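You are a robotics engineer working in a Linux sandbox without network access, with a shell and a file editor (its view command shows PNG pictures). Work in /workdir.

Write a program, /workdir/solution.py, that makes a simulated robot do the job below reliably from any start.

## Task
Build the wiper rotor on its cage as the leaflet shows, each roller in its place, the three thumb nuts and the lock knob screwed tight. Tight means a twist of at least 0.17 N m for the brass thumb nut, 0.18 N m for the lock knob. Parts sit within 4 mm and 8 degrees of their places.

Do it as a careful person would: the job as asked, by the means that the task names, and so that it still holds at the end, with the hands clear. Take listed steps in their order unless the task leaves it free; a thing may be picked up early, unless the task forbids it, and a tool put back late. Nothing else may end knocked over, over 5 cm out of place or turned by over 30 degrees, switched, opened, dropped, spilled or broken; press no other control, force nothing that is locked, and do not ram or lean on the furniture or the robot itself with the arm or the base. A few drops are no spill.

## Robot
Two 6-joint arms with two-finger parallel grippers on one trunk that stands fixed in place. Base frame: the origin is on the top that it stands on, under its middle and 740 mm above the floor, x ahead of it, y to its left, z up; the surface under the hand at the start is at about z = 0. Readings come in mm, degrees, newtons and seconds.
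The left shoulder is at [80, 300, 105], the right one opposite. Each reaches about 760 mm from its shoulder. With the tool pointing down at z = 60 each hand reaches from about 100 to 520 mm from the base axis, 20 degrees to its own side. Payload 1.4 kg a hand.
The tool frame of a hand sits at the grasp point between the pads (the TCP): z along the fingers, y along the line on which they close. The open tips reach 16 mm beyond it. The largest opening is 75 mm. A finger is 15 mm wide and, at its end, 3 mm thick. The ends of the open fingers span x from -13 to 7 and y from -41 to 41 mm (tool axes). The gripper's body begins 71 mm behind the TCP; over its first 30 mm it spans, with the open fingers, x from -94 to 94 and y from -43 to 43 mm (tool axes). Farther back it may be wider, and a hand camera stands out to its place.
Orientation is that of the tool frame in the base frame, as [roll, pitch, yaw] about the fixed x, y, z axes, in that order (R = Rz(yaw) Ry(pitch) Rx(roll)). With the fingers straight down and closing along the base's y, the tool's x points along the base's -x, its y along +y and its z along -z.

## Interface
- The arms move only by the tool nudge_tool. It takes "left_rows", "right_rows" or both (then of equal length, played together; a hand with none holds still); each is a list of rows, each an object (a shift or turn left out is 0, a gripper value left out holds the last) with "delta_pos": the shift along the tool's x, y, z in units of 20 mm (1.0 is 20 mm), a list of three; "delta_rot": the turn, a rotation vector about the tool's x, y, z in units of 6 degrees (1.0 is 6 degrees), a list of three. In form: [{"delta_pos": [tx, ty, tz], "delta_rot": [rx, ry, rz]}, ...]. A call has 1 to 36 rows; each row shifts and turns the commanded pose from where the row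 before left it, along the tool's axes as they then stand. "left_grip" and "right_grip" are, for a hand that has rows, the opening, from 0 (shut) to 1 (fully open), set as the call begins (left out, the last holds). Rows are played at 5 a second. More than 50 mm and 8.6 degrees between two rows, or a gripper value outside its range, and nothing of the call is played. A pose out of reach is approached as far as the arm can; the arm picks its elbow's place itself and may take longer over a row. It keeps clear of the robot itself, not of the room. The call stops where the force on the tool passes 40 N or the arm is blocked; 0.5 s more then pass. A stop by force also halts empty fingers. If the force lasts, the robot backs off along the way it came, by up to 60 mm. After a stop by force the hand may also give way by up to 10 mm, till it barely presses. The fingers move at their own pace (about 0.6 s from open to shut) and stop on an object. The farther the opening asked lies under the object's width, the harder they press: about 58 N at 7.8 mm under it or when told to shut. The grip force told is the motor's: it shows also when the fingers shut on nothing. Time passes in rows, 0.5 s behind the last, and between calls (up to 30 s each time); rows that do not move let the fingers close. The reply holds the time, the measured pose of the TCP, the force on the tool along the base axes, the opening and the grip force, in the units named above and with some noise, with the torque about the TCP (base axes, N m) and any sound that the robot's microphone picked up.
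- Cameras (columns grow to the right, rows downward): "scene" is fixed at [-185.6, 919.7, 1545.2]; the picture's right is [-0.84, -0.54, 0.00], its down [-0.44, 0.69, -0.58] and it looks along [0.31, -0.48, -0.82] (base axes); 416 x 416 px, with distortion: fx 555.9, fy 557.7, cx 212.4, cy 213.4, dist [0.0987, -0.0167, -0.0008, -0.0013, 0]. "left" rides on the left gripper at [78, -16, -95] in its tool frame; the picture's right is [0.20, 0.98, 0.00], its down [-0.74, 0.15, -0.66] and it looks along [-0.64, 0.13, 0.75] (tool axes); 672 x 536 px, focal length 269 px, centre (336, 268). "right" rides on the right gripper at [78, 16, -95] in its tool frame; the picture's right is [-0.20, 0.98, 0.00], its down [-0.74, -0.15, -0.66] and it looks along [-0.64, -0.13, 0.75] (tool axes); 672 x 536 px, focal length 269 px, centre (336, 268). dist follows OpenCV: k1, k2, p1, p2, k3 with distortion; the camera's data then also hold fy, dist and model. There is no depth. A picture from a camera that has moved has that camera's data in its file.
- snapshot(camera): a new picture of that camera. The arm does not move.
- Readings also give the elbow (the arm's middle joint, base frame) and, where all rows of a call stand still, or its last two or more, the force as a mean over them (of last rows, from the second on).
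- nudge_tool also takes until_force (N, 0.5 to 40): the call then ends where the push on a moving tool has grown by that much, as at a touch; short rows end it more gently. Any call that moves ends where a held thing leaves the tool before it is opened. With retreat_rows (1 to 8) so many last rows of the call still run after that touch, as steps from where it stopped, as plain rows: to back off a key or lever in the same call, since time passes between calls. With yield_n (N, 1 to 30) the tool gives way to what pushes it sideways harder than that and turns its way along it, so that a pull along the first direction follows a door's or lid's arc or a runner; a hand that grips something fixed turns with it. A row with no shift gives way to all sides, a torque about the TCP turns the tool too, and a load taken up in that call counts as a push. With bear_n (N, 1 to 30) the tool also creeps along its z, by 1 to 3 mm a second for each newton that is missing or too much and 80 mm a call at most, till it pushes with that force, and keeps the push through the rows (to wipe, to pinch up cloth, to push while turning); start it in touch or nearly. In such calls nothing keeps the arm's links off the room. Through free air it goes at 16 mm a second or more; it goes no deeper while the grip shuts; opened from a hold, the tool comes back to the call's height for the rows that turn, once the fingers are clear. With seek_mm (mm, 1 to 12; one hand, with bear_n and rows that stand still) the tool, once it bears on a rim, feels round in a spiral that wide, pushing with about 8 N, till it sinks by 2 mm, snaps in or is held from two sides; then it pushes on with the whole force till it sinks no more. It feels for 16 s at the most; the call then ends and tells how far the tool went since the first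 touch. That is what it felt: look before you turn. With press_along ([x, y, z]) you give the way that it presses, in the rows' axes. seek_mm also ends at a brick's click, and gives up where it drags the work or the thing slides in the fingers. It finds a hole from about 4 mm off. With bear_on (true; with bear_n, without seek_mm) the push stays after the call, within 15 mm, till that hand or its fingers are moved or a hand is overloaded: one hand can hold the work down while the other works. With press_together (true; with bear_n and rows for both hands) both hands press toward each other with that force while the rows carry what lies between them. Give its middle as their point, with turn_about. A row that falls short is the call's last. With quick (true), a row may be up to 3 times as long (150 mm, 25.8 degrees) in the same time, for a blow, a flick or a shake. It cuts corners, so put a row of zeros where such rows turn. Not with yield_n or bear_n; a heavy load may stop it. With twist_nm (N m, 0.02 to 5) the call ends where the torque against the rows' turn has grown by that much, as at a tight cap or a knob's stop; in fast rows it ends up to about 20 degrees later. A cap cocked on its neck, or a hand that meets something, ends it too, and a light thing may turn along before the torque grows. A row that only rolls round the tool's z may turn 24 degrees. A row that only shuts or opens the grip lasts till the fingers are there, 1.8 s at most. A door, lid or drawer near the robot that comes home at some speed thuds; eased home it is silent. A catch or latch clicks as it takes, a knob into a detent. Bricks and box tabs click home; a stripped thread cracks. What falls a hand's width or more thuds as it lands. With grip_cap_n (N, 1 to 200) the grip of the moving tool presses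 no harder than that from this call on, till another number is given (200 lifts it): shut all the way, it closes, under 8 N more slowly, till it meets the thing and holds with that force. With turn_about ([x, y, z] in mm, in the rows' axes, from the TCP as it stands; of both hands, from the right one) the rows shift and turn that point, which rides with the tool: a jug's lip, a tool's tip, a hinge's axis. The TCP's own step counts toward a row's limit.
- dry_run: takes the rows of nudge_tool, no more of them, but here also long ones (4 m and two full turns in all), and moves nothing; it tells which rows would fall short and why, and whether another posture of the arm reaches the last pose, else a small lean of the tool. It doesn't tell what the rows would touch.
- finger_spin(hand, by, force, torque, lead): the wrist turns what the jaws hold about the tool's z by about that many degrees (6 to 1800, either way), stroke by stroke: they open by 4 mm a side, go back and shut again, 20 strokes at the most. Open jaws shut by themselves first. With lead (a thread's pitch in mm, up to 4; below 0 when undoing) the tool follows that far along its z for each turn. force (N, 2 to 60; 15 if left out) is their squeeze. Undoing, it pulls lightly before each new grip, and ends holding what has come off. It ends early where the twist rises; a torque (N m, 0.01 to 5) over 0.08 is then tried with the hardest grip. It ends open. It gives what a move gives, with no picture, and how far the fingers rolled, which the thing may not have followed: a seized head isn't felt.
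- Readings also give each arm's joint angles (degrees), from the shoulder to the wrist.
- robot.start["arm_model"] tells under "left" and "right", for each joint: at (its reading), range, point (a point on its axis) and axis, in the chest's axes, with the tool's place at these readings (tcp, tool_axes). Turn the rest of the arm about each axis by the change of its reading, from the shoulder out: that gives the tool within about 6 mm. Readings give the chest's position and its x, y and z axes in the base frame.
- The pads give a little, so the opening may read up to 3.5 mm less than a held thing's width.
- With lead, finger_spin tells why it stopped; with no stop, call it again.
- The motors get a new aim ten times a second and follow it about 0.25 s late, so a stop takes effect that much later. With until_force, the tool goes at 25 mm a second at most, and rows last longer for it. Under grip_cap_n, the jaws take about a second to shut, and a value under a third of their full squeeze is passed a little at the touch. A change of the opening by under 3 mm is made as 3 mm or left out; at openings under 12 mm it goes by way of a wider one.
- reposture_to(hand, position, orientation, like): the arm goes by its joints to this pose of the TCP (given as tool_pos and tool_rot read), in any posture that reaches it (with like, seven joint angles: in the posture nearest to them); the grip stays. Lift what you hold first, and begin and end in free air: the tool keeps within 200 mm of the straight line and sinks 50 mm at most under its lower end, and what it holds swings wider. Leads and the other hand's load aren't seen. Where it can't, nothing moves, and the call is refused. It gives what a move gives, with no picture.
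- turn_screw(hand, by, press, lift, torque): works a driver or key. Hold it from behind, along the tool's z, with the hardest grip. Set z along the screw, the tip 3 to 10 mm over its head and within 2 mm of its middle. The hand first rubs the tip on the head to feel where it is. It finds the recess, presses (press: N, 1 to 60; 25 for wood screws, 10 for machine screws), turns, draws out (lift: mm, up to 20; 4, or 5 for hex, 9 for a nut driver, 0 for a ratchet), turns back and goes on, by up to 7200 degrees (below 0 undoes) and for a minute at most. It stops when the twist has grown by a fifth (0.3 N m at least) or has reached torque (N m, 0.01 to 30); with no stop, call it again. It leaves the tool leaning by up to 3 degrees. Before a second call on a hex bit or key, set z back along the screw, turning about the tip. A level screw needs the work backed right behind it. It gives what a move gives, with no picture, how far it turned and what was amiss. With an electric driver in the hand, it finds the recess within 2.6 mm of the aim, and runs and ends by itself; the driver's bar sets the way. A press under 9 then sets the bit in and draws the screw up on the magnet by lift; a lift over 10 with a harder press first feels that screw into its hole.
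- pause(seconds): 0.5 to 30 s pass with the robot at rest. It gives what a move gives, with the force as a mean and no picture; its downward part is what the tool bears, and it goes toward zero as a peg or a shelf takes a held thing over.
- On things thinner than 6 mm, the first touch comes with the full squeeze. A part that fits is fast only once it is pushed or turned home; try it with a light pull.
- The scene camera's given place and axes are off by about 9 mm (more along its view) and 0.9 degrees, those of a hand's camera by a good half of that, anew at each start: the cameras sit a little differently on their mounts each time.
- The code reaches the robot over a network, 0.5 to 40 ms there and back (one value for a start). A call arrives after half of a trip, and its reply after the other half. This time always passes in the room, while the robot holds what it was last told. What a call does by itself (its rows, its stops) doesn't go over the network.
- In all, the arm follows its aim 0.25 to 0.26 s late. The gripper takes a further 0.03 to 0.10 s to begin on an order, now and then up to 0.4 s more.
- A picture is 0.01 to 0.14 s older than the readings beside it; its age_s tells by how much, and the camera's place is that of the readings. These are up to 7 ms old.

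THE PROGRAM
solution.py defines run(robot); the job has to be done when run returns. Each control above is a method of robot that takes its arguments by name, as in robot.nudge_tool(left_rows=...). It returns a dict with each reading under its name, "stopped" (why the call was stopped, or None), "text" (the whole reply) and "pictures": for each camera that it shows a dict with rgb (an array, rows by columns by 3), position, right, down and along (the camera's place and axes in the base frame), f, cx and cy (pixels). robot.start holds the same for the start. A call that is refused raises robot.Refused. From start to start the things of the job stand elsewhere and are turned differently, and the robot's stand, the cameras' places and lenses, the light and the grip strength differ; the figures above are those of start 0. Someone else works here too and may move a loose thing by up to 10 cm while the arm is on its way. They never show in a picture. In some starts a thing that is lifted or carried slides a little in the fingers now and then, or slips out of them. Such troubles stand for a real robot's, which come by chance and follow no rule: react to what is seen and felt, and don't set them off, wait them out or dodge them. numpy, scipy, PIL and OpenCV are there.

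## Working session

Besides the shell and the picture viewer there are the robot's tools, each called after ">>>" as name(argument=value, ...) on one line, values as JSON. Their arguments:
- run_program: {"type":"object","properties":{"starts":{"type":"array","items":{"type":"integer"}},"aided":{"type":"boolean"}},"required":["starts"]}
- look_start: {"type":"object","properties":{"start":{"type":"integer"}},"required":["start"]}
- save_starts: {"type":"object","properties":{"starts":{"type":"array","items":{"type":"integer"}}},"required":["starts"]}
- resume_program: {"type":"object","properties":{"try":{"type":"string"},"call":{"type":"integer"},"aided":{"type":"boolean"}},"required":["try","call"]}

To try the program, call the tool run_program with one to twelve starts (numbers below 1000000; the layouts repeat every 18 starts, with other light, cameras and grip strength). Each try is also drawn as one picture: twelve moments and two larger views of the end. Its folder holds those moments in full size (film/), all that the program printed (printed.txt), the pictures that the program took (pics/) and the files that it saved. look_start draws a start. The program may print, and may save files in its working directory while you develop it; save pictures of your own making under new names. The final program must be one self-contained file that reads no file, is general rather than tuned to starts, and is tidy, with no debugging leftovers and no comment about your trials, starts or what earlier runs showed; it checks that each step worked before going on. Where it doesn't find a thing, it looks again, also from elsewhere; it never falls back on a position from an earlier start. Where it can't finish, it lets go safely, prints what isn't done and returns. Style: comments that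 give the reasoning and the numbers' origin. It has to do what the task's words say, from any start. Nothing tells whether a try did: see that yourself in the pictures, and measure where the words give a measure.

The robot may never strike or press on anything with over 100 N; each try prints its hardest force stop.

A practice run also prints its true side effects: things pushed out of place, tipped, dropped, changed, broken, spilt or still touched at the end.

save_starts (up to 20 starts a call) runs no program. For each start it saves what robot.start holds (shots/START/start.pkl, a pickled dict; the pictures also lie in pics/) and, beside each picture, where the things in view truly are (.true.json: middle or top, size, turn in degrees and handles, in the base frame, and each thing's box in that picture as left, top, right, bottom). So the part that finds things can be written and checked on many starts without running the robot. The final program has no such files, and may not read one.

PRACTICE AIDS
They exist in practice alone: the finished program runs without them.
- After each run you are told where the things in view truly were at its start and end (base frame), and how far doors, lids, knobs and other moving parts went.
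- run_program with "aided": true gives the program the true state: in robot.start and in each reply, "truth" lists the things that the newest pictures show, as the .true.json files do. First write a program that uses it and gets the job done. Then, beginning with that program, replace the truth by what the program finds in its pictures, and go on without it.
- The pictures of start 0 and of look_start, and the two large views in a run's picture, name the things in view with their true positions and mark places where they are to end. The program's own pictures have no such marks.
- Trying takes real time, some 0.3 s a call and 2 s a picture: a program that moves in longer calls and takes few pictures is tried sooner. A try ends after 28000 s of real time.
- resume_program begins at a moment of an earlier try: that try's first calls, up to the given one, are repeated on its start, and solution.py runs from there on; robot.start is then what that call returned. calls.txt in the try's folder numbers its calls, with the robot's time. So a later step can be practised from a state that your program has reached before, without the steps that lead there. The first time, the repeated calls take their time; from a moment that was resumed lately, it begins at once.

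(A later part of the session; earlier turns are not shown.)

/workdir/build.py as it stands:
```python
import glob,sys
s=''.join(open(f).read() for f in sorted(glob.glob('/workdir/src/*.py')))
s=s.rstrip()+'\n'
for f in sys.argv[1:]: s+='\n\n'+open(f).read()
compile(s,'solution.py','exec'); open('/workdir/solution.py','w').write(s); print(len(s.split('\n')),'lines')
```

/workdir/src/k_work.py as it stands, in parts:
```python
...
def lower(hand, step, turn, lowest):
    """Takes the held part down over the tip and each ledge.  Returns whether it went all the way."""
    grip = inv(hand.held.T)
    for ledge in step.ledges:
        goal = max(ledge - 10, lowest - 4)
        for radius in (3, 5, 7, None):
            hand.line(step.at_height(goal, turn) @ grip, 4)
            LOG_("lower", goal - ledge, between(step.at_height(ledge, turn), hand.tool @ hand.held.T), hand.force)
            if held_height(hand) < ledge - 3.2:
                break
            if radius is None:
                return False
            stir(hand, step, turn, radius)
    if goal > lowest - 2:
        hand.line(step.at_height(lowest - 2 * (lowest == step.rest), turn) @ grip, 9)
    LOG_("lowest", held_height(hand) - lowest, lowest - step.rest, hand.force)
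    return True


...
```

>>> run_program(starts=[2,3,6,7], aided=true)

```text
start 2: the program crashed; ended at 204 s after 83 calls; force stops 0; side effects: none; picture: runs/018_start2/film.png
truly, at the start (base frame, mm): short roller middle [466.0, -90.0, 11.0], turned 110.0 degrees; medium roller middle [195.0, -12.0, 16.0], turned -38.0 degrees; short roller middle [68.0, 52.0, 11.0], turned -79.0 degrees; long roller middle [115.0, 103.0, 21.0], turned 25.0 degrees; medium roller middle [184.0, -199.0, 16.0], turned -127.0 degrees; guide ring middle [338.0, -382.0, 11.0], turned -61.0 degrees; medium roller middle [250.0, 58.0, 16.0], turned 137.0 degrees; long roller middle [436.0, 106.0, 21.0], turned 114.0 degrees; medium roller middle [480.0, 76.0, 16.0], turned 177.0 degrees; short roller middle [248.0, -122.0, 11.0], turned 169.0 degrees; long roller middle [366.0, -34.0, 21.0], turned 5.0 degrees; drive spider middle [461.0, -539.0, 37.0], turned -122.0 degrees; spreader disc middle [346.0, -514.0, 7.0], turned -89.0 degrees; hex coupling middle [190.0, -412.0, 10.0], turned -7.0 degrees; brass thumb nut middle [505.0, -31.0, 7.0], turned -170.0 degrees; brass thumb nut middle [90.0, -133.0, 7.0], turned -171.0 degrees
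truly, at the end (base frame, mm): long roller middle [354.0, -135.0, 39.0], turned -157.0 degrees; short roller middle [466.0, -90.0, 11.0], turned 110.0 degrees; medium roller middle [195.0, -12.0, 16.0], turned -38.0 degrees; short roller middle [68.0, 52.0, 11.0], turned -79.0 degrees; medium roller middle [184.0, -199.0, 16.0], turned -127.0 degrees; guide ring middle [338.0, -382.0, 11.0], turned -61.0 degrees; medium roller middle [250.0, 58.0, 16.0], turned 137.0 degrees; long roller middle [436.0, 106.0, 21.0], turned 114.0 degrees; medium roller middle [480.0, 76.0, 16.0], turned 177.0 degrees; short roller middle [248.0, -122.0, 11.0], turned 169.0 degrees; long roller middle [366.0, -34.0, 21.0], turned 5.0 degrees; drive spider middle [461.0, -539.0, 37.0], turned -122.0 degrees; spreader disc middle [346.0, -514.0, 7.0], turned -89.0 degrees; hex coupling middle [190.0, -412.0, 10.0], turned -7.0 degrees; brass thumb nut middle [505.0, -31.0, 7.0], turned -170.0 degrees; brass thumb nut middle [90.0, -133.0, 7.0], turned -171.0 degrees
-------------------------------------------------------------------------------------------------------------------------------------------------------------------------------------------------------------------------------------------------------------------------------------------------------------------------------------------------------------------------------------------------------------------------------------------------------------------------------------------------------------------------------------------------------------------------------------------------------------------------------------------------------------------------------------------------------------------------------------------------------------------------------------------------------------------------------------------------------------------------------------------------------------------------------------------------------------------------------------------------------------------------------------------------------------------------------------------------------------------------------------------------------------------------------------------------------------------------------------------------------------------------------------------------------------------------------------------------------------------------------------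-----------------------------------------------------------------------------------------------------------------------------------------------------------------------------------------------------------------------------------------------------------------------------------------------------------------------------------------------------------------------------------------------------------------------------------------------------------------------------------------------------------------------------------------------------------------------------------------------------------------------------------------------------------------------------------------------------------------------
Traceback (most recent call last):
  File "solution.py", line 1876, in run
    part=seen_on_rod(b,w.hand,step); print('   ',tr(step.kind.name))
                                                 ^^
NameError: name 'tr' is not defined. Did you mean: 'str'?

start 3: the program crashed; ended at 202 s after 82 calls; force stops 0; side effects: none; picture: runs/018_start3/film.png
truly, at the start (base frame, mm): long roller middle [118.0, 10.0, 21.0], turned 92.0 degrees; short roller middle [359.0, 286.0, 11.0], turned -85.0 degrees; medium roller middle [419.0, 186.0, 16.0], turned 69.0 degrees; short roller middle [554.0, 83.0, 11.0], turned 92.0 degrees; long roller middle [135.0, 96.0, 21.0], turned -59.0 degrees; guide ring middle [426.0, -135.0, 14.0], turned -69.0 degrees; medium roller middle [446.0, 358.0, 16.0], turned -98.0 degrees; long roller middle [424.0, 226.0, 21.0], turned -177.0 degrees; short roller middle [212.0, 266.0, 11.0], turned 134.0 degrees; medium roller middle [251.0, 148.0, 16.0], turned -62.0 degrees; short roller middle [230.0, 212.0, 11.0], turned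 73.0 degrees; long roller middle [343.0, 135.0, 21.0], turned -77.0 degrees; drive spider middle [582.0, -176.0, 37.0], turned 42.0 degrees; spreader disc middle [208.0, -123.0, 7.0], turned -81.0 degrees; hex coupling middle [281.0, -90.0, 10.0], turned -96.0 degrees; brass thumb nut middle [261.0, -283.0, 7.0], turned 164.0 degrees
truly, at the end (base frame, mm): long roller middle [355.0, 65.0, 39.0], turned 146.0 degrees; short roller middle [359.0, 286.0, 11.0], turned -85.0 degrees; medium roller middle [419.0, 186.0, 16.0], turned 69.0 degrees; long roller middle [135.0, 96.0, 21.0], turned -59.0 degrees; guide ring middle [426.0, -135.0, 14.0], turned -69.0 degrees; medium roller middle [446.0, 358.0, 16.0], turned -98.0 degrees; long roller middle [424.0, 226.0, 21.0], turned -177.0 degrees; short roller middle [212.0, 266.0, 11.0], turned 134.0 degrees; medium roller middle [251.0, 148.0, 16.0], turned -62.0 degrees; short roller middle [230.0, 212.0, 11.0], turned 73.0 degrees; long roller middle [343.0, 135.0, 21.0], turned -77.0 degrees; drive spider middle [582.0, -176.0, 37.0], turned 42.0 degrees; spreader disc middle [208.0, -123.0, 7.0], turned -81.0 degrees; hex coupling middle [281.0, -90.0, 10.0], turned -96.0 degrees; brass thumb nut middle [261.0, -283.0, 7.0], turned 164.0 degrees; brass thumb nut middle [201.0, -250.0, 7.0], turned 66.0 degrees
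------------------------------------------------------------------------------------------------------------------------------------------------------------------------------------------------------------------------------------------------------------------------------------------------------------------------------------------------------------------------------------------------------------------------------------------------------------------------------------------------------------------------------------------------------------------------------------------------------------------------------------------------------------------------------------------------------------------------------------------------------------------------------------------------------------------------------------------------------------------------------------------------------------------------------------------------------------------------------------------------------------------------------------------------------------------------------------------------------------------------------------------------------------------------------------------------------------------------------------------------------------------------------------------------------------------------------------------------------------------------------------------------------------------------------------------------------------------------------------------------------------------------------------------------------------------------------------------------------------------------------------------------------------------------------------------------------------------------------------------------------------------------------------------------------------------------------------------------------------------------------------------------------------------------------------------------------------------------------------------------------------------------------------------------------------------------------------------------------------
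Traceback (most recent call last):
  File "solution.py", line 1876, in run
    part=seen_on_rod(b,w.hand,step); print('   ',tr(step.kind.name))
                                                 ^^
NameError: name 'tr' is not defined. Did you mean: 'str'?

start 6: the program crashed; ended at 201 s after 83 calls; force stops 0; side effects: none; picture: runs/018_start6/film.png
truly, at the start (base frame, mm): long roller middle [277.0, -15.0, 21.0], turned -141.0 degrees; short roller middle [231.0, -239.0, 11.0], turned -88.0 degrees; medium roller middle [290.0, 198.0, 16.0], turned 33.0 degrees; short roller middle [438.0, 99.0, 11.0], turned -149.0 degrees; medium roller middle [487.0, 14.0, 16.0], turned 115.0 degrees; guide ring middle [338.0, -253.0, 11.0], turned -65.0 degrees; medium roller middle [405.0, 368.0, 16.0], turned 163.0 degrees; long roller middle [214.0, 158.0, 21.0], turned -129.0 degrees; short roller middle [466.0, 226.0, 11.0], turned -81.0 degrees; medium roller middle [287.0, 81.0, 16.0], turned -135.0 degrees; short roller middle [84.0, 18.0, 11.0], turned -147.0 degrees; long roller middle [284.0, -106.0, 21.0], turned -7.0 degrees; drive spider middle [496.0, -431.0, 37.0], turned 39.0 degrees; spreader disc middle [235.0, -457.0, 7.0], turned 20.0 degrees; hex coupling middle [502.0, -182.0, 10.0], turned -45.0 degrees; brass thumb nut middle [332.0, -352.0, 7.0], turned -130.0 degrees
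truly, at the end (base frame, mm): long roller middle [277.0, -15.0, 21.0], turned -141.0 degrees; short roller middle [231.0, -239.0, 11.0], turned -88.0 degrees; medium roller middle [290.0, 198.0, 16.0], turned 33.0 degrees; short roller middle [438.0, 99.0, 11.0], turned -149.0 degrees; long roller middle [169.0, 251.0, 21.0], turned -135.0 degrees; medium roller middle [487.0, 14.0, 16.0], turned 115.0 degrees; guide ring middle [338.0, -253.0, 11.0], turned -65.0 degrees; medium roller middle [405.0, 368.0, 16.0], turned 163.0 degrees; long roller middle [355.0, -36.0, 39.0], turned 166.0 degrees; short roller middle [466.0, 226.0, 11.0], turned -81.0 degrees; medium roller middle [287.0, 81.0, 16.0], turned -135.0 degrees; short roller middle [84.0, 18.0, 11.0], turned -147.0 degrees; long roller middle [284.0, -106.0, 21.0], turned -7.0 degrees; drive spider middle [496.0, -431.0, 37.0], turned 39.0 degrees; spreader disc middle [235.0, -457.0, 7.0], turned 20.0 degrees; hex coupling middle [502.0, -182.0, 10.0], turned -45.0 degrees
---------------------------------------------------------------------------------------------------------------------------------------------------------------------------------------------------------------------------------------------------------------------------------------------------------------------------------------------------------------------------------------------------------------------------------------------------------------------------------------------------------------------------------------------------------------------------------------------------------------------------------------------------------------------------------------------------------------------------------------------------------------------------------------------------------------------------------------------------------------------------------------------------------------------------------------------------------------------------------------------------------------------------------------------------------------------------------------------------------------------------------------------------------------------------------------------------------------------------------------------------------------------------------------------------------------------------------------------------------------------------------------------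---------------------------------------------------------------------------------------------------------------------------------------------------------------------------------------------------------------------------------------------------------------------------------------------------------------------------------------------------------------------------------------------------------------------------------------------------------------------------------------------------------------------------------------------------------------------------------------------------------------------------------------------------------------------------------------------------------------
Traceback (most recent call last):
  File "solution.py", line 1876, in run
    part=seen_on_rod(b,w.hand,step); print('   ',tr(step.kind.name))
                                                 ^^
NameError: name 'tr' is not defined. Did you mean: 'str'?

start 7: the program crashed; ended at 258 s after 108 calls; force stops 0; side effects: none; picture: runs/018_start7/film.png
truly, at the start (base frame, mm): long roller middle [303.0, 151.0, 21.0], turned -180.0 degrees; medium roller middle [197.0, 208.0, 16.0], turned 146.0 degrees; short roller middle [235.0, 110.0, 11.0], turned 42.0 degrees; long roller middle [160.0, -83.0, 21.0], turned 166.0 degrees; medium roller middle [164.0, -160.0, 16.0], turned -137.0 degrees; guide ring middle [355.0, -310.0, 16.0], turned -70.0 degrees; medium roller middle [354.0, 189.0, 16.0], turned 118.0 degrees; long roller middle [323.0, 4.0, 21.0], turned -1.0 degrees; short roller middle [153.0, 263.0, 11.0], turned -125.0 degrees; short roller middle [316.0, 61.0, 11.0], turned 149.0 degrees; long roller middle [391.0, 38.0, 21.0], turned -4.0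 degrees; drive spider middle [182.0, -317.0, 37.0], turned 141.0 degrees; spreader disc middle [481.0, -406.0, 7.0], turned -123.0 degrees; hex coupling middle [203.0, -504.0, 10.0], turned 88.0 degrees; brass thumb nut middle [488.0, -102.0, 7.0], turned 154.0 degrees; brass thumb nut middle [214.0, -460.0, 7.0], turned 21.0 degrees
truly, at the end (base frame, mm): long roller middle [304.0, -85.0, 39.0], turned 144.0 degrees; short roller middle [244.0, -220.0, 11.0], turned 143.0 degrees; medium roller middle [197.0, 208.0, 16.0], turned 146.0 degrees; short roller middle [235.0, 110.0, 11.0], turned 42.0 degrees; long roller middle [160.0, -83.0, 21.0], turned 166.0 degrees; guide ring middle [355.0, -310.0, 16.0], turned -70.0 degrees; medium roller middle [354.0, 189.0, 16.0], turned 118.0 degrees; long roller middle [323.0, 4.0, 21.0], turned -1.0 degrees; short roller middle [153.0, 263.0, 11.0], turned -125.0 degrees; medium roller middle [217.0, -165.0, 16.0], turned 116.0 degrees; short roller middle [316.0, 61.0, 11.0], turned 149.0 degrees; long roller middle [391.0, 38.0, 21.0], turned -4.0 degrees; drive spider middle [182.0, -317.0, 37.0], turned 141.0 degrees; spreader disc middle [481.0, -406.0, 7.0], turned -123.0 degrees; hex coupling middle [203.0, -504.0, 10.0], turned 88.0 degrees; brass thumb nut middle [488.0, -102.0, 7.0], turned 154.0 degrees
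------------------------------------------------------------------------------------------------------------------------------------------------------------------------------------------------------------------------------------------------------------------------------------------------------------------------------------------------------------------------------------------------------------------------------------------------------------------------------------------------------------------------------------------------------------------------------------------------------------------------------------------------------------------------------------------------------------------------------------------------------------------------------------------------------------------------------------------------------------------------------------------------------------------------------------------------------------------------------------------------------------------------------------------------------------------------------------------------------------------------------------------------------------------------------------------------------------------------------------------------------------------------------------------------------------------------------------------------------------------------------------------------------------------------------------------------------------------------------------------------------------------------------------------------------------------------------------------------------------------------------------------------------------------------------------------------------------------------------------------------------------------------------------------------------------------------------------------------------------------------------------------------------------------------------------------------------------------------------------------------------------------------------------------------------------------------------------------------------------
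Traceback (most recent call last):
  File "solution.py", line 1876, in run
    part=seen_on_rod(b,w.hand,step); print('   ',tr(step.kind.name))
                                                 ^^
NameError: name 'tr' is not defined. Did you mean: 'str'?
```

```bash
cd /workdir && cat >> build.py <<'E'

import symtable,builtins,ast,re
top=symtable.symtable(s,'s','exec'); known={x.get_name() for x in top.get_symbols() if x.is_assigned() or x.is_imported() or x.is_namespace()}|set(dir(builtins))
def walk(t):
    for x in t.get_symbols():
        if x.is_global() and x.is_referenced() and x.get_name() not in known: print('UNDEFINED',x.get_name(),'in',t.get_name())
    for c in t.get_children(): walk(c)
walk(top)
if len(sys.argv)==1:
    for n in ast.walk(ast.parse(s)):
        if isinstance(n,(ast.FunctionDef,ast.ClassDef)) and len(re.findall(r'\b'+n.name+r'\b',s))<2 and n.name not in('run','__init__'): print('UNUSED',n.name)
E
cat >> hooks.py <<'E'
def tr(name): return [(t['centre'],t['yaw'],t['tilt'],t['foot_top_z']) for t in ROBOT[0].truth or [] if name in t['name'] and t['foot_top_z'][0]>16]
E
sed -i '/^def err(hand/,+1d' hooks.py; python3 build.py hooks.py exp.py; grep -v '^---' runs/018_start7/printed.txt | cut -c1-200 | head -40;  grep -v '^---' runs/018_start2/printed.txt | cut -c1-200 | head -12
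```

```text
1889 lines
UNDEFINED STATE in restore
[92 220s] MARK survey
[92 220s] missing []
[92 220s] STEP the long roller in layer 1 of the red rod
[92 220s] way right 0.32 30.0
[94 232s] pick fit long roller 0.84 1.0 [ 1.18  0.8  -0.04  0.   -0.   -0.  ]
[97 237s] shut 18.3 [-0.15 -0.43 -3.26] [-0.07 -0.25  0.01]
[100 244s] gauge 0.6 [ 0.34 -0.27  0.13 -0.94  2.87 -0.03] [ 0.75  0.26  0.28  0.04  0.13 -0.07]
[102 247s] lower -10.0 [ 1.9   1.04 -3.22  0.73 -1.33 -0.19] [0.7 0.8 1.8]
[103 249s] lower -10.0 [ 3.73  0.48 -8.25  0.34 -0.97 -0.41] [0.8 0.8 1.7]
[104 251s] lowest 4.56 47.78 [0.6 1.3 1.2]
[108 258s] seen 0.9 1.23 0.9
wall 368 cpu 28 {'nudge_tool': 272, 'snapshot': 65}
Traceback (most recent call last):
  File "solution.py", line 1876, in run
    part=seen_on_rod(b,w.hand,step); print('   ',tr(step.kind.name))
                                                 ^^
NameError: name 'tr' is not defined. Did you mean: 'str'?
[67 160s] MARK survey
[67 160s] missing []
[67 160s] STEP the long roller in layer 1 of the red rod
[67 160s] way right 0.54 30.0
[69 178s] pick fit long roller 0.91 0.94 [ 2.47  1.43 -0.05  0.   -0.    0.  ]
[72 183s] shut 18.8 [-0.64  0.68 -0.27] [ 0.39 -0.01  0.75]
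[75 190s] gauge 0.85 [ 0.3  -0.14  1.09  0.4   0.05  0.  ] [ 0.47 -0.04  0.25 -0.02  0.12  0.03]
[77 193s] lower -10.0 [ 1.35  0.95 -8.56 -0.29 -0.27 -0.37] [0.2 0.4 0.4]
[78 195s] lower -10.0 [ 3.01  1.38 -8.39 -0.16 -0.65 -0.52] [-0.3 -0.9 -0.6]
[79 197s] lowest 4.26 47.78 [ 1.2 -0.2  1.8]
[83 204s] seen 0.89 0.95 0.89
wall 293 cpu 25 {'nudge_tool': 217, 'snapshot': 48}
```

```bash
cd /workdir && sed -i 's/goal = max(ledge - 10, lowest - 4)/goal = max(ledge - 12, lowest - 5)/' src/k_work.py && python3 build.py hooks.py exp.py
```

```text
1889 lines
UNDEFINED STATE in restore
```

>>> run_program(starts=[2,3,6,7], aided=true)

```text
start 2: the program ran to its end; ended at 229 s after 92 calls; force stops 0; side effects: none; picture: runs/019_start2/film.png
truly, at the start (base frame, mm): short roller middle [466.0, -90.0, 11.0], turned 110.0 degrees; medium roller middle [195.0, -12.0, 16.0], turned -38.0 degrees; short roller middle [68.0, 52.0, 11.0], turned -79.0 degrees; long roller middle [115.0, 103.0, 21.0], turned 25.0 degrees; medium roller middle [184.0, -199.0, 16.0], turned -127.0 degrees; guide ring middle [338.0, -382.0, 11.0], turned -61.0 degrees; medium roller middle [250.0, 58.0, 16.0], turned 137.0 degrees; long roller middle [436.0, 106.0, 21.0], turned 114.0 degrees; medium roller middle [480.0, 76.0, 16.0], turned 177.0 degrees; short roller middle [248.0, -122.0, 11.0], turned 169.0 degrees; long roller middle [366.0, -34.0, 21.0], turned 5.0 degrees; drive spider middle [461.0, -539.0, 37.0], turned -122.0 degrees; spreader disc middle [346.0, -514.0, 7.0], turned -89.0 degrees; hex coupling middle [190.0, -412.0, 10.0], turned -7.0 degrees; brass thumb nut middle [505.0, -31.0, 7.0], turned -170.0 degrees; brass thumb nut middle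 [90.0, -133.0, 7.0], turned -171.0 degrees
truly, at the end (base frame, mm): long roller middle [355.0, -135.0, 39.0], turned -159.0 degrees; short roller middle [466.0, -90.0, 11.0], turned 110.0 degrees; medium roller middle [195.0, -12.0, 16.0], turned -38.0 degrees; short roller middle [68.0, 52.0, 11.0], turned -79.0 degrees; medium roller middle [184.0, -199.0, 16.0], turned -127.0 degrees; guide ring middle [338.0, -382.0, 11.0], turned -61.0 degrees; medium roller middle [372.0, 44.0, 9.0], turned 145.0 degrees; long roller middle [436.0, 106.0, 21.0], turned 114.0 degrees; medium roller middle [480.0, 76.0, 16.0], turned 177.0 degrees; short roller middle [248.0, -122.0, 11.0], turned 169.0 degrees; long roller middle [366.0, -34.0, 21.0], turned 5.0 degrees; spreader disc middle [346.0, -514.0, 7.0], turned -89.0 degrees; hex coupling middle [190.0, -412.0, 10.0], turned -7.0 degrees; brass thumb nut middle [505.0, -31.0, 7.0], turned -170.0 degrees; brass thumb nut middle [90.0, -133.0, 7.0], turned -171.0 degrees; brass thumb nut middle [281.0, -282.0, 7.0], turned -105.0 degrees
90 229s] FAILED the right arm was stopped: stopped in row 8 (right hand): the held thing left the tool; the commanded pose is now the measured one
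wall 355 cpu 37 {'nudge_tool': 263, 'snapshot': 54}
--------------------------------------------------------------------------------------------------------------------------------------------------------------------------------------------------------------------------------------------------------------------------------------------------------------------------------------------------------------------------------------------------------------------------------------------------------------------------------------------------------------------------------------------------------------------------------------------------------------------------------------------------------------------------------------------------------------------------------------------------------------------------------------------------------------------------------------------------------------------------------------------------------------------------------------------------------------------------------------------------------------------------------------------------------------------------------------------------------------------------------------------------------------------------------------------------------------------------------------------------------------------------------------------------------------------------------------------------------------------------------------------------------------------------------------------------------------------------------------------------------------------------------------------------------------------------------------------------------------------------------------------------------------------------------------------------------------------------------------------------------------------------------------------------------------------------------------------------------------------------------------------------------------------------------------------------------------------------------------------------------------------------------------------------------------------------------------------------------------------------------------------------------------------------------------------------------------------------------------------------------------------------------------------------------------------------------------------------------------------------------------------

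start 3: the program ran to its end; ended at 2034 s after 808 calls; force stops 0; side effects: none; picture: runs/019_start3/film.png
truly, at the start (base frame, mm): long roller middle [118.0, 10.0, 21.0], turned 92.0 degrees; short roller middle [359.0, 286.0, 11.0], turned -85.0 degrees; medium roller middle [419.0, 186.0, 16.0], turned 69.0 degrees; short roller middle [554.0, 83.0, 11.0], turned 92.0 degrees; long roller middle [135.0, 96.0, 21.0], turned -59.0 degrees; guide ring middle [426.0, -135.0, 14.0], turned -69.0 degrees; medium roller middle [446.0, 358.0, 16.0], turned -98.0 degrees; long roller middle [424.0, 226.0, 21.0], turned -177.0 degrees; short roller middle [212.0, 266.0, 11.0], turned 134.0 degrees; medium roller middle [251.0, 148.0, 16.0], turned -62.0 degrees; short roller middle [230.0, 212.0, 11.0], turned 73.0 degrees; long roller middle [343.0, 135.0, 21.0], turned -77.0 degrees; drive spider middle [582.0, -176.0, 37.0], turned 42.0 degrees; spreader disc middle [208.0, -123.0, 7.0], turned -81.0 degrees; hex coupling middle [281.0, -90.0, 10.0], turned -96.0 degrees; brass thumb nut middle [261.0, -283.0, 7.0], turned 164.0 degrees
truly, at the end (base frame, mm): long roller middle [355.0, 64.0, 39.0], turned 142.0 degrees; short roller middle [355.0, -4.0, 29.0], turned -124.0 degrees; medium roller middle [355.0, 64.0, 106.0], turned 39.0 degrees; long roller middle [355.0, -4.0, 61.0], turned -45.0 degrees; guide ring middle [375.0, 29.0, 86.0], turned -90.0 degrees; medium roller middle [355.0, 64.0, 138.0], turned -128.0 degrees; long roller middle [355.0, -4.0, 111.0], turned 142.0 degrees; short roller middle [355.0, -5.0, 143.0], turned 82.0 degrees; medium roller middle [415.0, 30.0, 34.0], turned -61.0 degrees;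 short roller middle [415.0, 30.0, 101.0], turned 43.0 degrees; long roller middle [414.0, 30.0, 133.0], turned -33.0 degrees; drive spider middle [370.0, 38.0, 192.0], turned 30.0 degrees; spreader disc middle [375.0, 30.0, 191.0], turned -57.0 degrees; hex coupling middle [375.0, 30.0, 207.0], turned -101.0 degrees; brass thumb nut middle [355.0, -5.0, 169.0], turned -139.0 degrees; brass thumb nut middle [355.0, 65.0, 169.0], turned 94.0 degrees
stopped in row 15 (left hand): the held thing left the tool; the commanded pose is now the measured one | []
      []
[807 2028s] MARK screwed
wall 3661 cpu 131 {'nudge_tool': 3382, 'snapshot': 150}
--------------------------------------------------------------------------------------------------------------------------------------------------------------------------------------------------------------------------------------------------------------------------------------------------------------------------------------------------------------------------------------------------------------------------------------------------------------------------------------------------------------------------------------------------------------------------------------------------------------------------------------------------------------------------------------------------------------------------------------------------------------------------------------------------------------------------------------------------------------------------------------------------------------------------------------------------------------------------------------------------------------------------------------------------------------------------------------------------------------------------------------------------------------------------------------------------------------------------------------------------------------------------------------------------------------------------------------------------------------------------------------------------------------------------------------------------------------------------------------------------------------------------------------------------------------------------------------------------------------------------------------------------------------------------------------------------------------------------------------------------------------------------------------------------------------------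------------------------------------------------------------------------------------------------------------------------------------------------------------------------------------------------------------------------------------------------------------------------------------------------------------------------------------------------------------------------------------------------------------------------------------------------------------------------------------------------------------------------------------------------------------------------

start 6: the program ran to its end; ended at 1571 s after 667 calls; force stops 0; side effects: none; picture: runs/019_start6/film.png
truly, at the start (base frame, mm): long roller middle [277.0, -15.0, 21.0], turned -141.0 degrees; short roller middle [231.0, -239.0, 11.0], turned -88.0 degrees; medium roller middle [290.0, 198.0, 16.0], turned 33.0 degrees; short roller middle [438.0, 99.0, 11.0], turned -149.0 degrees; medium roller middle [487.0, 14.0, 16.0], turned 115.0 degrees; guide ring middle [338.0, -253.0, 11.0], turned -65.0 degrees; medium roller middle [405.0, 368.0, 16.0], turned 163.0 degrees; long roller middle [214.0, 158.0, 21.0], turned -129.0 degrees; short roller middle [466.0, 226.0, 11.0], turned -81.0 degrees; medium roller middle [287.0, 81.0, 16.0], turned -135.0 degrees; short roller middle [84.0, 18.0, 11.0], turned -147.0 degrees; long roller middle [284.0, -106.0, 21.0], turned -7.0 degrees; drive spider middle [496.0, -431.0, 37.0], turned 39.0 degrees; spreader disc middle [235.0, -457.0, 7.0], turned 20.0 degrees; hex coupling middle [502.0, -182.0, 10.0], turned -45.0 degrees; brass thumb nut middle [332.0, -352.0, 7.0], turned -130.0 degrees
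truly, at the end (base frame, mm): long roller middle [355.0, -105.0, 61.0], turned -113.0 degrees; short roller middle [355.0, -35.0, 71.0], turned -41.0 degrees; medium roller middle [415.0, -70.0, 66.0], turned 21.0 degrees; short roller middle [355.0, -105.0, 29.0], turned -169.0 degrees; long roller middle [415.0, -70.0, 133.0], turned -174.0 degrees; medium roller middle [355.0, -36.0, 138.0], turned 170.0 degrees; guide ring middle [374.0, -70.0, 86.0], turned 30.0 degrees; medium roller middle [355.0, -35.0, 106.0], turned 106.0 degrees; long roller middle [355.0, -35.0, 39.0], turned -170.0 degrees; short roller middle [355.0, -105.0, 143.0], turned -126.0 degrees; short roller middle [415.0, -70.0, 101.0], turned 165.0 degrees; long roller middle [355.0, -104.0, 111.0], turned 21.0 degrees; drive spider middle [370.0, -61.0, 193.0], turned 30.0 degrees; spreader disc middle [375.0, -70.0, 191.0], turned 110.0 degrees; hex coupling middle [375.0, -70.0, 207.0], turned -30.0 degrees; brass thumb nut middle [415.0, -70.0, 169.0], turned -157.0 degrees
71s] FAILED no hand can get at a lock knob
[667 1571s] FAILED no hand can get at a lock knob
[667 1571s] FAILED no hand can get at a lock knob
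wall 2988 cpu 128 {'nudge_tool': 2723, 'snapshot': 138}
--------------------------------------------------------------------------------------------------------------------------------------------------------------------------------------------------------------------------------------------------------------------------------------------------------------------------------------------------------------------------------------------------------------------------------------------------------------------------------------------------------------------------------------------------------------------------------------------------------------------------------------------------------------------------------------------------------------------------------------------------------------------------------------------------------------------------------------------------------------------------------------------------------------------------------------------------------------------------------------------------------------------------------------------------------------------------------------------------------------------------------------------------------------------------------------------------------------------------------------------------------------------------------------------------------------------------------------------------------------------------------------------------------------------------------------------------------------------------------------------------------------------------------------------------------------------------------------------------------------------------------------------------------------------------------------------------------------------------------------------------------------------------------------------------------------------------------------------------------------------------------------------------------------------------------------------------------------------------------------------------------------------------------------------------------------------------------------------------------------------------------------------------------------------------------------------------------------------------------------------------------------------------------------------------------------------------------------------------------------------------------------------

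start 7: the program ran to its end; ended at 678 s after 301 calls; force stops 0; side effects: none; picture: runs/019_start7/film.png
truly, at the start (base frame, mm): long roller middle [303.0, 151.0, 21.0], turned -180.0 degrees; medium roller middle [197.0, 208.0, 16.0], turned 146.0 degrees; short roller middle [235.0, 110.0, 11.0], turned 42.0 degrees; long roller middle [160.0, -83.0, 21.0], turned 166.0 degrees; medium roller middle [164.0, -160.0, 16.0], turned -137.0 degrees; guide ring middle [355.0, -310.0, 16.0], turned -70.0 degrees; medium roller middle [354.0, 189.0, 16.0], turned 118.0 degrees; long roller middle [323.0, 4.0, 21.0], turned -1.0 degrees; short roller middle [153.0, 263.0, 11.0], turned -125.0 degrees; short roller middle [316.0, 61.0, 11.0], turned 149.0 degrees; long roller middle [391.0, 38.0, 21.0], turned -4.0 degrees; drive spider middle [182.0, -317.0, 37.0], turned 141.0 degrees; spreader disc middle [481.0, -406.0, 7.0], turned -123.0 degrees; hex coupling middle [203.0, -504.0, 10.0], turned 88.0 degrees; brass thumb nut middle [488.0, -102.0, 7.0], turned 154.0 degrees; brass thumb nut middle [214.0, -460.0, 7.0], turned 21.0 degrees
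truly, at the end (base frame, mm): long roller middle [305.0, -86.0, 39.0], turned 146.0 degrees; short roller middle [365.0, -120.0, 101.0], turned 113.0 degrees; medium roller middle [365.0, -120.0, 34.0], turned 101.0 degrees; short roller middle [305.0, -155.0, 29.0], turned 13.0 degrees; long roller middle [305.0, -155.0, 111.0], turned 139.0 degrees; guide ring middle [325.0, -119.0, 86.0], turned 30.0 degrees; medium roller middle [305.0, -85.0, 138.0], turned 76.0 degrees; long roller middle [365.0, -121.0, 133.0], turned 11.0 degrees; short roller middle [153.0, 263.0, 11.0], turned -125.0 degrees; medium roller middle [305.0, -85.0, 106.0], turned 145.0 degrees; short roller middle [305.0, -86.0, 71.0], turned 98.0 degrees; long roller middle [305.0, -155.0, 61.0], turned -20.0 degrees; drive spider middle [182.0, -317.0, 37.0], turned 141.0 degrees; spreader disc middle [481.0, -406.0, 7.0], turned -123.0 degrees; hex coupling middle [203.0, -504.0, 10.0], turned 88.0 degrees; brass thumb nut middle [488.0, -102.0, 7.0], turned 154.0 degrees
ped: right hand out of reach, approached as far as the arm can: row 6 (row 6: the arm would meet the other arm; short by 6.0 mm and 0.0 degrees)
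wall 1101 cpu 88 {'nudge_tool': 907, 'snapshot': 106}
--------------------------------------------------------------------------------------------------------------------------------------------------------------------------------------------------------------------------------------------------------------------------------------------------------------------------------------------------------------------------------------------------------------------------------------------------------------------------------------------------------------------------------------------------------------------------------------------------------------------------------------------------------------------------------------------------------------------------------------------------------------------------------------------------------------------------------------------------------------------------------------------------------------------------------------------------------------------------------------------------------------------------------------------------------------------------------------------------------------------------------------------------------------------------------------------------------------------------------------------------------------------------------------------------------------------------------------------------------------------------------------------------------------------------------------------------------------------------------------------------------------------------------------------------------------------------------------------------------------------------------------------------------------------------------------------------------------------------------------------------------------------------------------------------------------------------------------------------------------------------------------------------------------------------------------------------------------------------------------------------------------------------------------------------------------------------------------------------------------------------------------------------------------------------------------------------------------------------------------------------------------------------------------------------------------------------------------------------------------------------------------------
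```

```bash
cd /workdir; grep -v '^---' runs/019_start3/printed.txt | grep -v MARK | awk '/STEP the drive/{f=1} f' | awk '{ if ($3=="stroke" && $0!~/STOP/ && $4!="left" && $4!="right") {n++; if (n%6) next} print}' | cut -c1-210
```

```text
[280 608s] STEP the drive spider on the rods
[280 608s] way right -1.36 30.0
[283 620s] pick fit drive spider 0.69 1.0 [-0.27  1.29  0.24  0.   -0.   -0.05]
[286 626s] shut 17.0 [ 0.27 -0.38  5.78] [ 0.84 -0.41  1.49]
[289 634s] gauge 0.88 [-0.42 -0.44  1.28 -0.07 -0.08  0.16] [ 0.54  0.    0.41 -0.06  0.22  0.07]
[291 638s] lower -12.0 [-0.38  0.71  1.75  1.15 -1.25 -0.27] [1.  0.3 1.9]
[293 643s] lower -12.0 [-0.95  0.42  1.69  1.2  -1.68 -0.26] [1.1 1.6 4.2]
[295 649s] lower -12.0 [  0.77  -0.46 -12.57  -0.29  -0.46  -0.2 ] [ 0.5 -0.3 -3.5]
[296 650s] lowest 1.84 0.0 [1.3 1.  0.8]
[300 655s] seen 0.78 0.39 0.78
    [([370.0, 38.0, 193.0], 30.0, 0, [156.0, 229.0])]
[300 655s] STEP the thumb nut on the green rod
[300 655s] way left -1.1 36.0
[303 673s] pick fit thumb nut 0.77 1.0 [ 2.71 -3.9   0.07  0.    0.    0.  ]
[306 679s] shut 20.7 [-0.26  0.06 -1.41] [ 0.16 -0.47  0.45]
[309 696s] gauge 0.57 [ 0.16  0.25  0.04 -0.59  3.3   0.02] [ 0.43  0.    0.33 -0.05  0.01 -0.04]
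[311 700s] lower -10.5 [ 1.01 -1.   -1.54 -0.65 -0.9  -0.04] [-0.9 -0.2  3.5]
[313 705s] lower -10.5 [ 1.14 -2.71 -0.99 -0.98 -1.29 -0.18] [ 1.7 -2.2  3.3]
[315 710s] lower -10.5 [ 0.91 -0.69 -1.64 -0.65 -0.9  -0.04] [ 0.2 -0.9  3.7]
[317 716s] lower -10.5 [ 0.18 -4.54 -1.42 -1.69 -0.8  -0.35] [ 0.3 -1.1  3.3]
[320 720s] gauge 0.66 [ 0.23 -0.18  0.14  0.1  -2.84 -0.03] [ 0.26  0.04  0.15 -0.04  0.03 -0.09]
[322 724s] lower -10.5 [ 0.68 -0.03 -1.29 -0.7  -0.76 -0.03] [-0.6 -0.3  2.4]
[324 729s] lower -10.5 [ 2.04 -2.41 -0.9  -0.88 -1.35 -0.04] [ 1.8 -0.4  3.6]
[326 734s] lower -10.5 [ 1.68 -1.99 -0.96 -0.7  -0.96 -0.13] [ 0.1 -0.1  2.7]
[328 740s] lower -10.5 [ 3.4  -0.76 -4.3  -0.29 -0.96  0.16] [ 0.   0.  -0.2]
[328 740s] lowest 1.2 0.0 [ 0.   0.  -0.2]
[333 752s] seen 0.97 -0.0 0.97
    []
[333 752s] stroke right 68 108 55.0
[348 791s] stroke 39 237 167.84 gap 20.7 tz 0.06 [-0.14  0.01  0.05] [2.2 1.9 0.5] 
[360 816s] stroke 39 473 167.18 gap 20.7 tz 0.0 [-0.05 -0.19  0.01] [-0.7 -0.4  0.7] 
[372 840s] stroke 39 709 166.53 gap 20.7 tz 0.09 [-0.1   0.04  0.08] [1.5 1.  2.5] 
[384 865s] stroke 39 945 165.87 gap 20.7 tz -0.06 [ 0.05 -0.07 -0.04] [-2.9 -0.4 -0.5] 
[396 889s] stroke 40 1181 165.22 gap 20.7 tz 0.03 [-0.02 -0.16  0.03] [0.3 0.2 1.1] 
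[408 914s] stroke 39 1416 164.56 gap 20.7 tz 0.0 [-0.14 -0.12  0.01] [-0.8 -0.4  0.2] 
[420 938s] stroke 39 1652 163.91 gap 20.7 tz -0.0 [-0.08 -0.26  0.01] [-1.4 -1.7 -0.1] 
[432 963s] stroke 39 1888 163.25 gap 20.6 tz 0.08 [-0.04 -0.15  0.07] [0.7 0.3 0.8] 
[444 988s] stroke 30 2113 162.8 gap 20.7 tz -0.06 [ 0.07  0.1  -0.05] [-1.  -2.  -0.7] STOP
      stopped in row 7 (right hand): the torque grew by the amount asked; the commanded pose is now the measured one | []
      []
[447 991s] stroke 1 2114 162.8 gap 20.6 tz -0.05 [-0.02  0.05 -0.04] [-2.  -0.9 -0.6] STOP
      stopped in row 4 (right hand): the torque grew by the amount asked; the commanded pose is now the measured one | []
      []
[450 994s] stroke 0 2114 162.8 gap 20.2 tz -0.04 [ 0.03  0.13 -0.04] [-0.6 -0.8 -1.9] STOP
      stopped in row 4 (right hand): the torque grew by the amount asked; the commanded pose is now the measured one | []
      []
[453 996s] stroke 1 2115 162.8 gap 20.2 tz -0.07 [ 0.08  0.01 -0.06] [-1.9 -1.7 -0.1] STOP
      stopped in row 4 (right hand): the torque grew by the amount asked; the commanded pose is now the measured one | []
      []
[456 999s] stroke 7 2122 162.8 gap 20.4 tz -0.02 [ 0.01  0.19 -0.03] [1.7 0.1 1.4] STOP
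      stopped in row 5 (right hand): the torque grew by the amount asked; the commanded pose is now the measured one | []
      []
[459 1002s] stroke 7 2129 162.8 gap 20.4 tz -0.09 [ 0.    0.05 -0.08] [-2.2 -1.   0.4] STOP
      stopped in row 5 (right hand): the torque grew by the amount asked; the commanded pose is now the measured one | []
      []
[462 1006s] stroke 38 2167 162.8 gap 20.1 tz 0.24 [-0.07 -0.05  0.24] [3.  1.3 1. ] 
[464 1011s] stroke 27 2193 162.8 gap 0.0 tz 0.02 [-0.02 -0.02  0.02] [0.6 0.2 0. ] STOP
      stopped in row 6 (right hand): the held thing left the tool; the commanded pose is now the measured one | []
      []
[477 1038s] stroke 38 2422 162.8 gap 20.2 tz 0.25 [-0.11  0.06  0.24] [2.1 1.8 1.6] 
[489 1065s] stroke 38 2652 162.8 gap 20.2 tz 0.21 [0.08 0.   0.2 ] [ 1.5 -0.1  0.8] 
[501 1092s] stroke 39 2884 162.8 gap 20.2 tz 0.24 [-0.04  0.14  0.23] [3.2 1.6 1.1] 
[513 1118s] stroke 39 3115 162.8 gap 20.2 tz 0.12 [ 0.05 -0.03  0.11] [ 1.5 -0.4  0.2] 
[523 1139s] STEP the thumb nut on the red rod
[523 1139s] way left -0.21 30.0
[527 1157s] pick fit thumb nut 0.84 0.99 [ 1.93 -2.93  0.06  0.   -0.    0.  ]
[530 1162s] shut 20.6 [-0.33 -0.09  1.43] [-0.01  0.3  -0.05]
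[533 1169s] gauge 0.78 [-0.84  0.77  1.54 -0.81 -0.85 -0.  ] [ 0.1  -0.56 -0.22  0.06  0.04  0.05]
[535 1172s] lower -10.5 [ 2.94  0.25 -6.92 -0.17 -0.94  0.16] [ 0.8 -0.3  2.8]
[535 1172s] lowest -1.42 0.0 [ 0.8 -0.3  2.8]
[539 1178s] seen 0.89 -0.19 0.89
    []
[539 1178s] stroke left -104 28 42.0
[545 1202s] stroke 131 263 167.58 gap 20.4 tz 0.01 [0.07 0.26 0.01] [-0.4  0.3  0.1] 
[557 1253s] stroke 131 1052 165.38 gap 20.7 tz 0.03 [0.09 0.21 0.03] [-0.7 -0.8  0.6] 
[569 1304s] stroke 132 1842 163.19 gap 20.4 tz 0.0 [0.02 0.05 0.01] [ 1.1 -1.5  0.8] 
[575 1328s] stroke 43 2149 162.8 gap 20.2 tz -0.06 [-0.01  0.01 -0.06] [-1.2  1.5 -0.2] STOP
      stopped in row 8 (left hand): the torque grew by the amount asked; the commanded pose is now the measured one | []
      []
[578 1332s] stroke 2 2151 162.8 gap 20.4 tz 0.01 [0.1  0.05 0.01] [ 0.3  1.3 -0.4] STOP
      stopped in row 4 (left hand): the torque grew by the amount asked; the commanded pose is now the measured one | []
      []
[581 1334s] stroke 13 2164 162.8 gap 20.2 tz -0.01 [ 0.   -0.03 -0.01] [-0.7  0.9 -0.4] STOP
      stopped in row 5 (left hand): the torque grew by the amount asked; the commanded pose is now the measured one | []
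      []
[584 1338s] stroke 15 2179 162.8 gap 20.2 tz -0.05 [ 0.04 -0.04 -0.04] [-0.4  1.6  0.6] STOP
      stopped in row 5 (left hand): the torque grew by the amount asked; the commanded pose is now the measured one | []
      []
[587 1342s] stroke 26 2205 162.8 gap 20.2 tz -0.02 [ 0.1  -0.07 -0.02] [-0.8  0.9  0.1] STOP
      stopped in row 6 (left hand): the torque grew by the amount asked; the commanded pose is now the measured one | []
      []
[590 1346s] stroke 30 2235 162.8 gap 20.2 tz -0.04 [ 0.13 -0.05 -0.04] [-1.2  0.6  0. ] STOP
      stopped in row 8 (left hand): the torque grew by the amount asked; the commanded pose is now the measured one | []
      []
[599 1386s] stroke 130 2752 162.8 gap 20.4 tz 0.39 [0.04 0.12 0.37] [-2.3 -1.   0.1] 
[609 1432s] STEP the thumb nut on the yellow rod
[609 1432s] way right 1.09 30.0
[612 1442s] pick fit thumb nut 0.91 0.99 [ 2.05 -0.89 -0.01  0.    0.    0.  ]
[615 1447s] shut 20.2 [-0.69 -0.08  1.64] [-0.73 -0.07  1.54]
[618 1454s] gauge 0.87 [-0.54 -0.78  1.24  0.31 -0.84  0.  ] [ 0.    0.44 -0.34 -0.1   0.01 -0.11]
[621 1459s] lower -10.5 [ 0.67  1.1  -6.34  0.53 -0.7  -0.26] [ 0.7 -0.3  3.1]
[621 1459s] lowest -0.84 0.0 [ 0.7 -0.3  3.1]
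[625 1464s] seen 0.94 -0.31 0.94
    []
[625 1464s] stroke right -24 112 42.0
[631 1489s] stroke 136 272 167.44 gap 20.6 tz 0.09 [-0.01  0.04  0.07] [-1.3 -3.7 -0.4] 
[643 1543s] stroke 136 1086 165.17 gap 20.2 tz 0.01 [-0.18  0.12  0.02] [1.7 1.1 2.1] 
[655 1596s] stroke 136 1901 162.91 gap 20.4 tz 0.05 [ 0.02 -0.12  0.03] [ 0.4 -3.8 -0.2] 
[659 1614s] stroke 119 2156 162.8 gap 20.2 tz -0.02 [ 0.02  0.04 -0.02] [0.8 1.1 1.4] STOP
      stopped in row 18 (right hand): the torque grew by the amount asked; the commanded pose is now the measured one | []
      []
[662 1620s] stroke 2 2158 162.8 gap 20.2 tz -0.09 [-0.09  0.12 -0.08] [-1.1 -1.2 -1.4] STOP
      stopped in row 4 (right hand): the torque grew by the amount asked; the commanded pose is now the measured one | []
      []
[665 1623s] stroke 3 2162 162.8 gap 20.2 tz -0.22 [ 0.12 -0.04 -0.21] [-2.2 -0.5  1.6] STOP
      stopped in row 5 (right hand): the torque grew by the amount asked; the commanded pose is now the measured one | []
      []
[668 1626s] stroke 5 2166 162.8 gap 20.2 tz -0.09 [ 0.11 -0.02 -0.09] [-0.6  0.1 -0.6] STOP
      stopped in row 5 (right hand): the torque grew by the amount asked; the commanded pose is now the measured one | []
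      []
[671 1629s] stroke 15 2181 162.8 gap 20.2 tz 0.02 [0.05 0.38 0.02] [ 0.1 -0.9  1.3] STOP
      stopped in row 5 (right hand): the torque grew by the amount asked; the commanded pose is now the measured one | []
      []
[674 1634s] stroke 49 2230 162.8 gap 0.0 tz -0.0 [-0.01 -0.02  0.  ] [0.7 0.  0.4] STOP
      stopped in row 9 (right hand): the held thing left the tool; the commanded pose is now the measured one | []
      []
[685 1689s] stroke 135 2905 162.8 gap 20.6 tz 0.09 [-0.12  0.03  0.09] [-0.1 -0.4  0.2] 
[693 1727s] STEP the spreader disc on the shaft
[693 1727s] way left -0.74 36.0
[696 1744s] pick fit spreader disc 0.54 0.92 [ 2.32 -3.19  0.34 -0.   -0.    0.  ]
[699 1749s] shut 21.2 [ 0.32 -0.66  1.06] [-0.29  0.45  0.67]
[702 1756s] gauge 0.9 [-1.7   1.09  2.25 -0.28  0.08  0.  ] [ 0.15  0.38  0.38 -0.06  0.01  0.06]
[704 1760s] lower -12.0 [  0.16  -0.41 -13.16   0.     0.01  -0.03] [ 1.2 -0.6  0.3]
[705 1761s] lower -12.0 [ -0.14  -0.21 -12.68   0.14  -0.07  -0.02] [ 0.   0.4 -0.5]
[706 1762s] lower -12.0 [  1.22  -0.1  -11.92   0.07  -0.36   0.04] [ 0.  -0.8 -0.1]
[707 1763s] lowest 1.5 0.0 [ 0.4 -0.4  2.3]
[711 1769s] seen 0.79 0.88 0.79
    [([375.0, 30.0, 191.0], -51.0, 0, [184.0, 197.0])]
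[711 1769s] STEP the hex coupling on the shaft
[711 1769s] way left -1.82 36.0
[713 1775s] pick fit hex coupling 1.0 1.0 [ 1.39 -2.65  0.16 -0.    0.    1.42]
[716 1780s] shut 23.6 [-1.21 -1.96  0.8 ] [-0.2   0.53  0.07]
[719 1787s] gauge 1.0 [-0.37  1.13  1.29 -0.06  0.02 -0.01] [ 0.01 -0.26  0.3  -0.06  0.01  0.01]
[721 1790s] lower -12.0 [  0.45  -0.87 -10.47  -0.11  -0.49   0.1 ] [ 1.9 -0.3  0.8]
[722 1792s] lower -12.0 [  0.12  -1.33 -10.6   -0.11  -0.48   0.1 ] [2.1 0.1 1.5]
[723 1792s] lowest 1.12 0.0 [ 1.2 -1.2  1. ]
[727 1797s] seen 0.86 0.75 0.86
    [([374.0, 30.0, 207.0], -89.0, 0, [197.0, 217.0])]
[727 1797s] STEP the lock knob on the shaft
[727 1797s] way left -0.8 36.0
[729 1803s] pick fit lock knob 0.72 1.0 [ 1.39 -2.33  0.08  0.    0.    0.  ]
[732 1808s] shut 28.2 [-0.43 -0.25  0.65] [ 0.12 -0.15  0.87]
[735 1815s] gauge 0.88 [-0.83  0.71  1.36 -0.75 -0.02 -0.01] [-0.2   0.31  0.51 -0.04 -0.03  0.06]
[737 1819s] lower -10.5 [ 1.28 -0.33 -3.7  -0.7  -1.19  0.21] [2.  0.4 3.6]
[737 1819s] lowest 1.8 0.0 [2.  0.4 3.6]
[741 1824s] seen 0.89 1.86 0.62
    []
[741 1824s] stroke left -100 20 55.0
[749 1854s] stroke 119 358 223.36 gap 28.6 tz 0.07 [0.12 0.16 0.05] [-2.3 -0.5  0.7] 
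[761 1902s] stroke 119 1075 221.37 gap 28.6 tz 0.06 [-0.01  0.2   0.05] [-1.9  0.4  0.5] 
[773 1951s] stroke 120 1791 219.38 gap 28.7 tz 0.05 [-0.19  0.06  0.04] [-1.8  1.9  1. ] 
[781 1985s] stroke 83 2231 218.6 gap 28.7 tz -0.09 [ 0.22 -0.06 -0.09] [ 0.9 -0.8  0.3] STOP
      stopped in row 14 (left hand): the torque grew by the amount asked; the commanded pose is now the measured one | []
      []
[784 1990s] stroke 4 2234 218.6 gap 28.2 tz -0.07 [-0.04 -0.07 -0.06] [ 0.3  1.6 -0.5] STOP
      stopped in row 5 (left hand): the torque grew by the amount asked; the commanded pose is now the measured one | []
      []
[787 1993s] stroke 5 2239 218.6 gap 28.6 tz -0.14 [ 0.12 -0.02 -0.14] [0.6 0.9 0.1] STOP
      stopped in row 5 (left hand): the torque grew by the amount asked; the commanded pose is now the measured one | []
      []
[790 1995s] stroke 3 2242 218.6 gap 28.7 tz -0.11 [ 0.09 -0.05 -0.11] [1.1 1.2 0.3] STOP
      stopped in row 4 (left hand): the torque grew by the amount asked; the commanded pose is now the measured one | []
      []
[793 1999s] stroke 22 2264 218.6 gap 28.7 tz -0.05 [-0.02 -0.1  -0.05] [-0.2  0.6 -0.2] STOP
      stopped in row 6 (left hand): the torque grew by the amount asked; the commanded pose is now the measured one | []
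      []
[796 2003s] stroke 7 2271 218.6 gap 28.7 tz -0.12 [ 0.18 -0.04 -0.12] [0.2 1.3 0.9] STOP
      stopped in row 5 (left hand): the torque grew by the amount asked; the commanded pose is now the measured one | []
      []
[799 2007s] stroke 28 2299 218.6 gap 28.7 tz -0.11 [ 0.03 -0.03 -0.1 ] [-0.2  2.   0.5] STOP
      stopped in row 7 (left hand): the torque grew by the amount asked; the commanded pose is now the measured one | []
      []
[804 2025s] stroke 95 2511 218.6 gap 0.0 tz -0.04 [-0.03  0.02 -0.01] [0.9 0.7 0.7] STOP
      stopped in row 15 (left hand): the held thing left the tool; the commanded pose is now the measured one | []
      []
wall 3661 cpu 131 {'nudge_tool': 3382, 'snapshot': 150}
```

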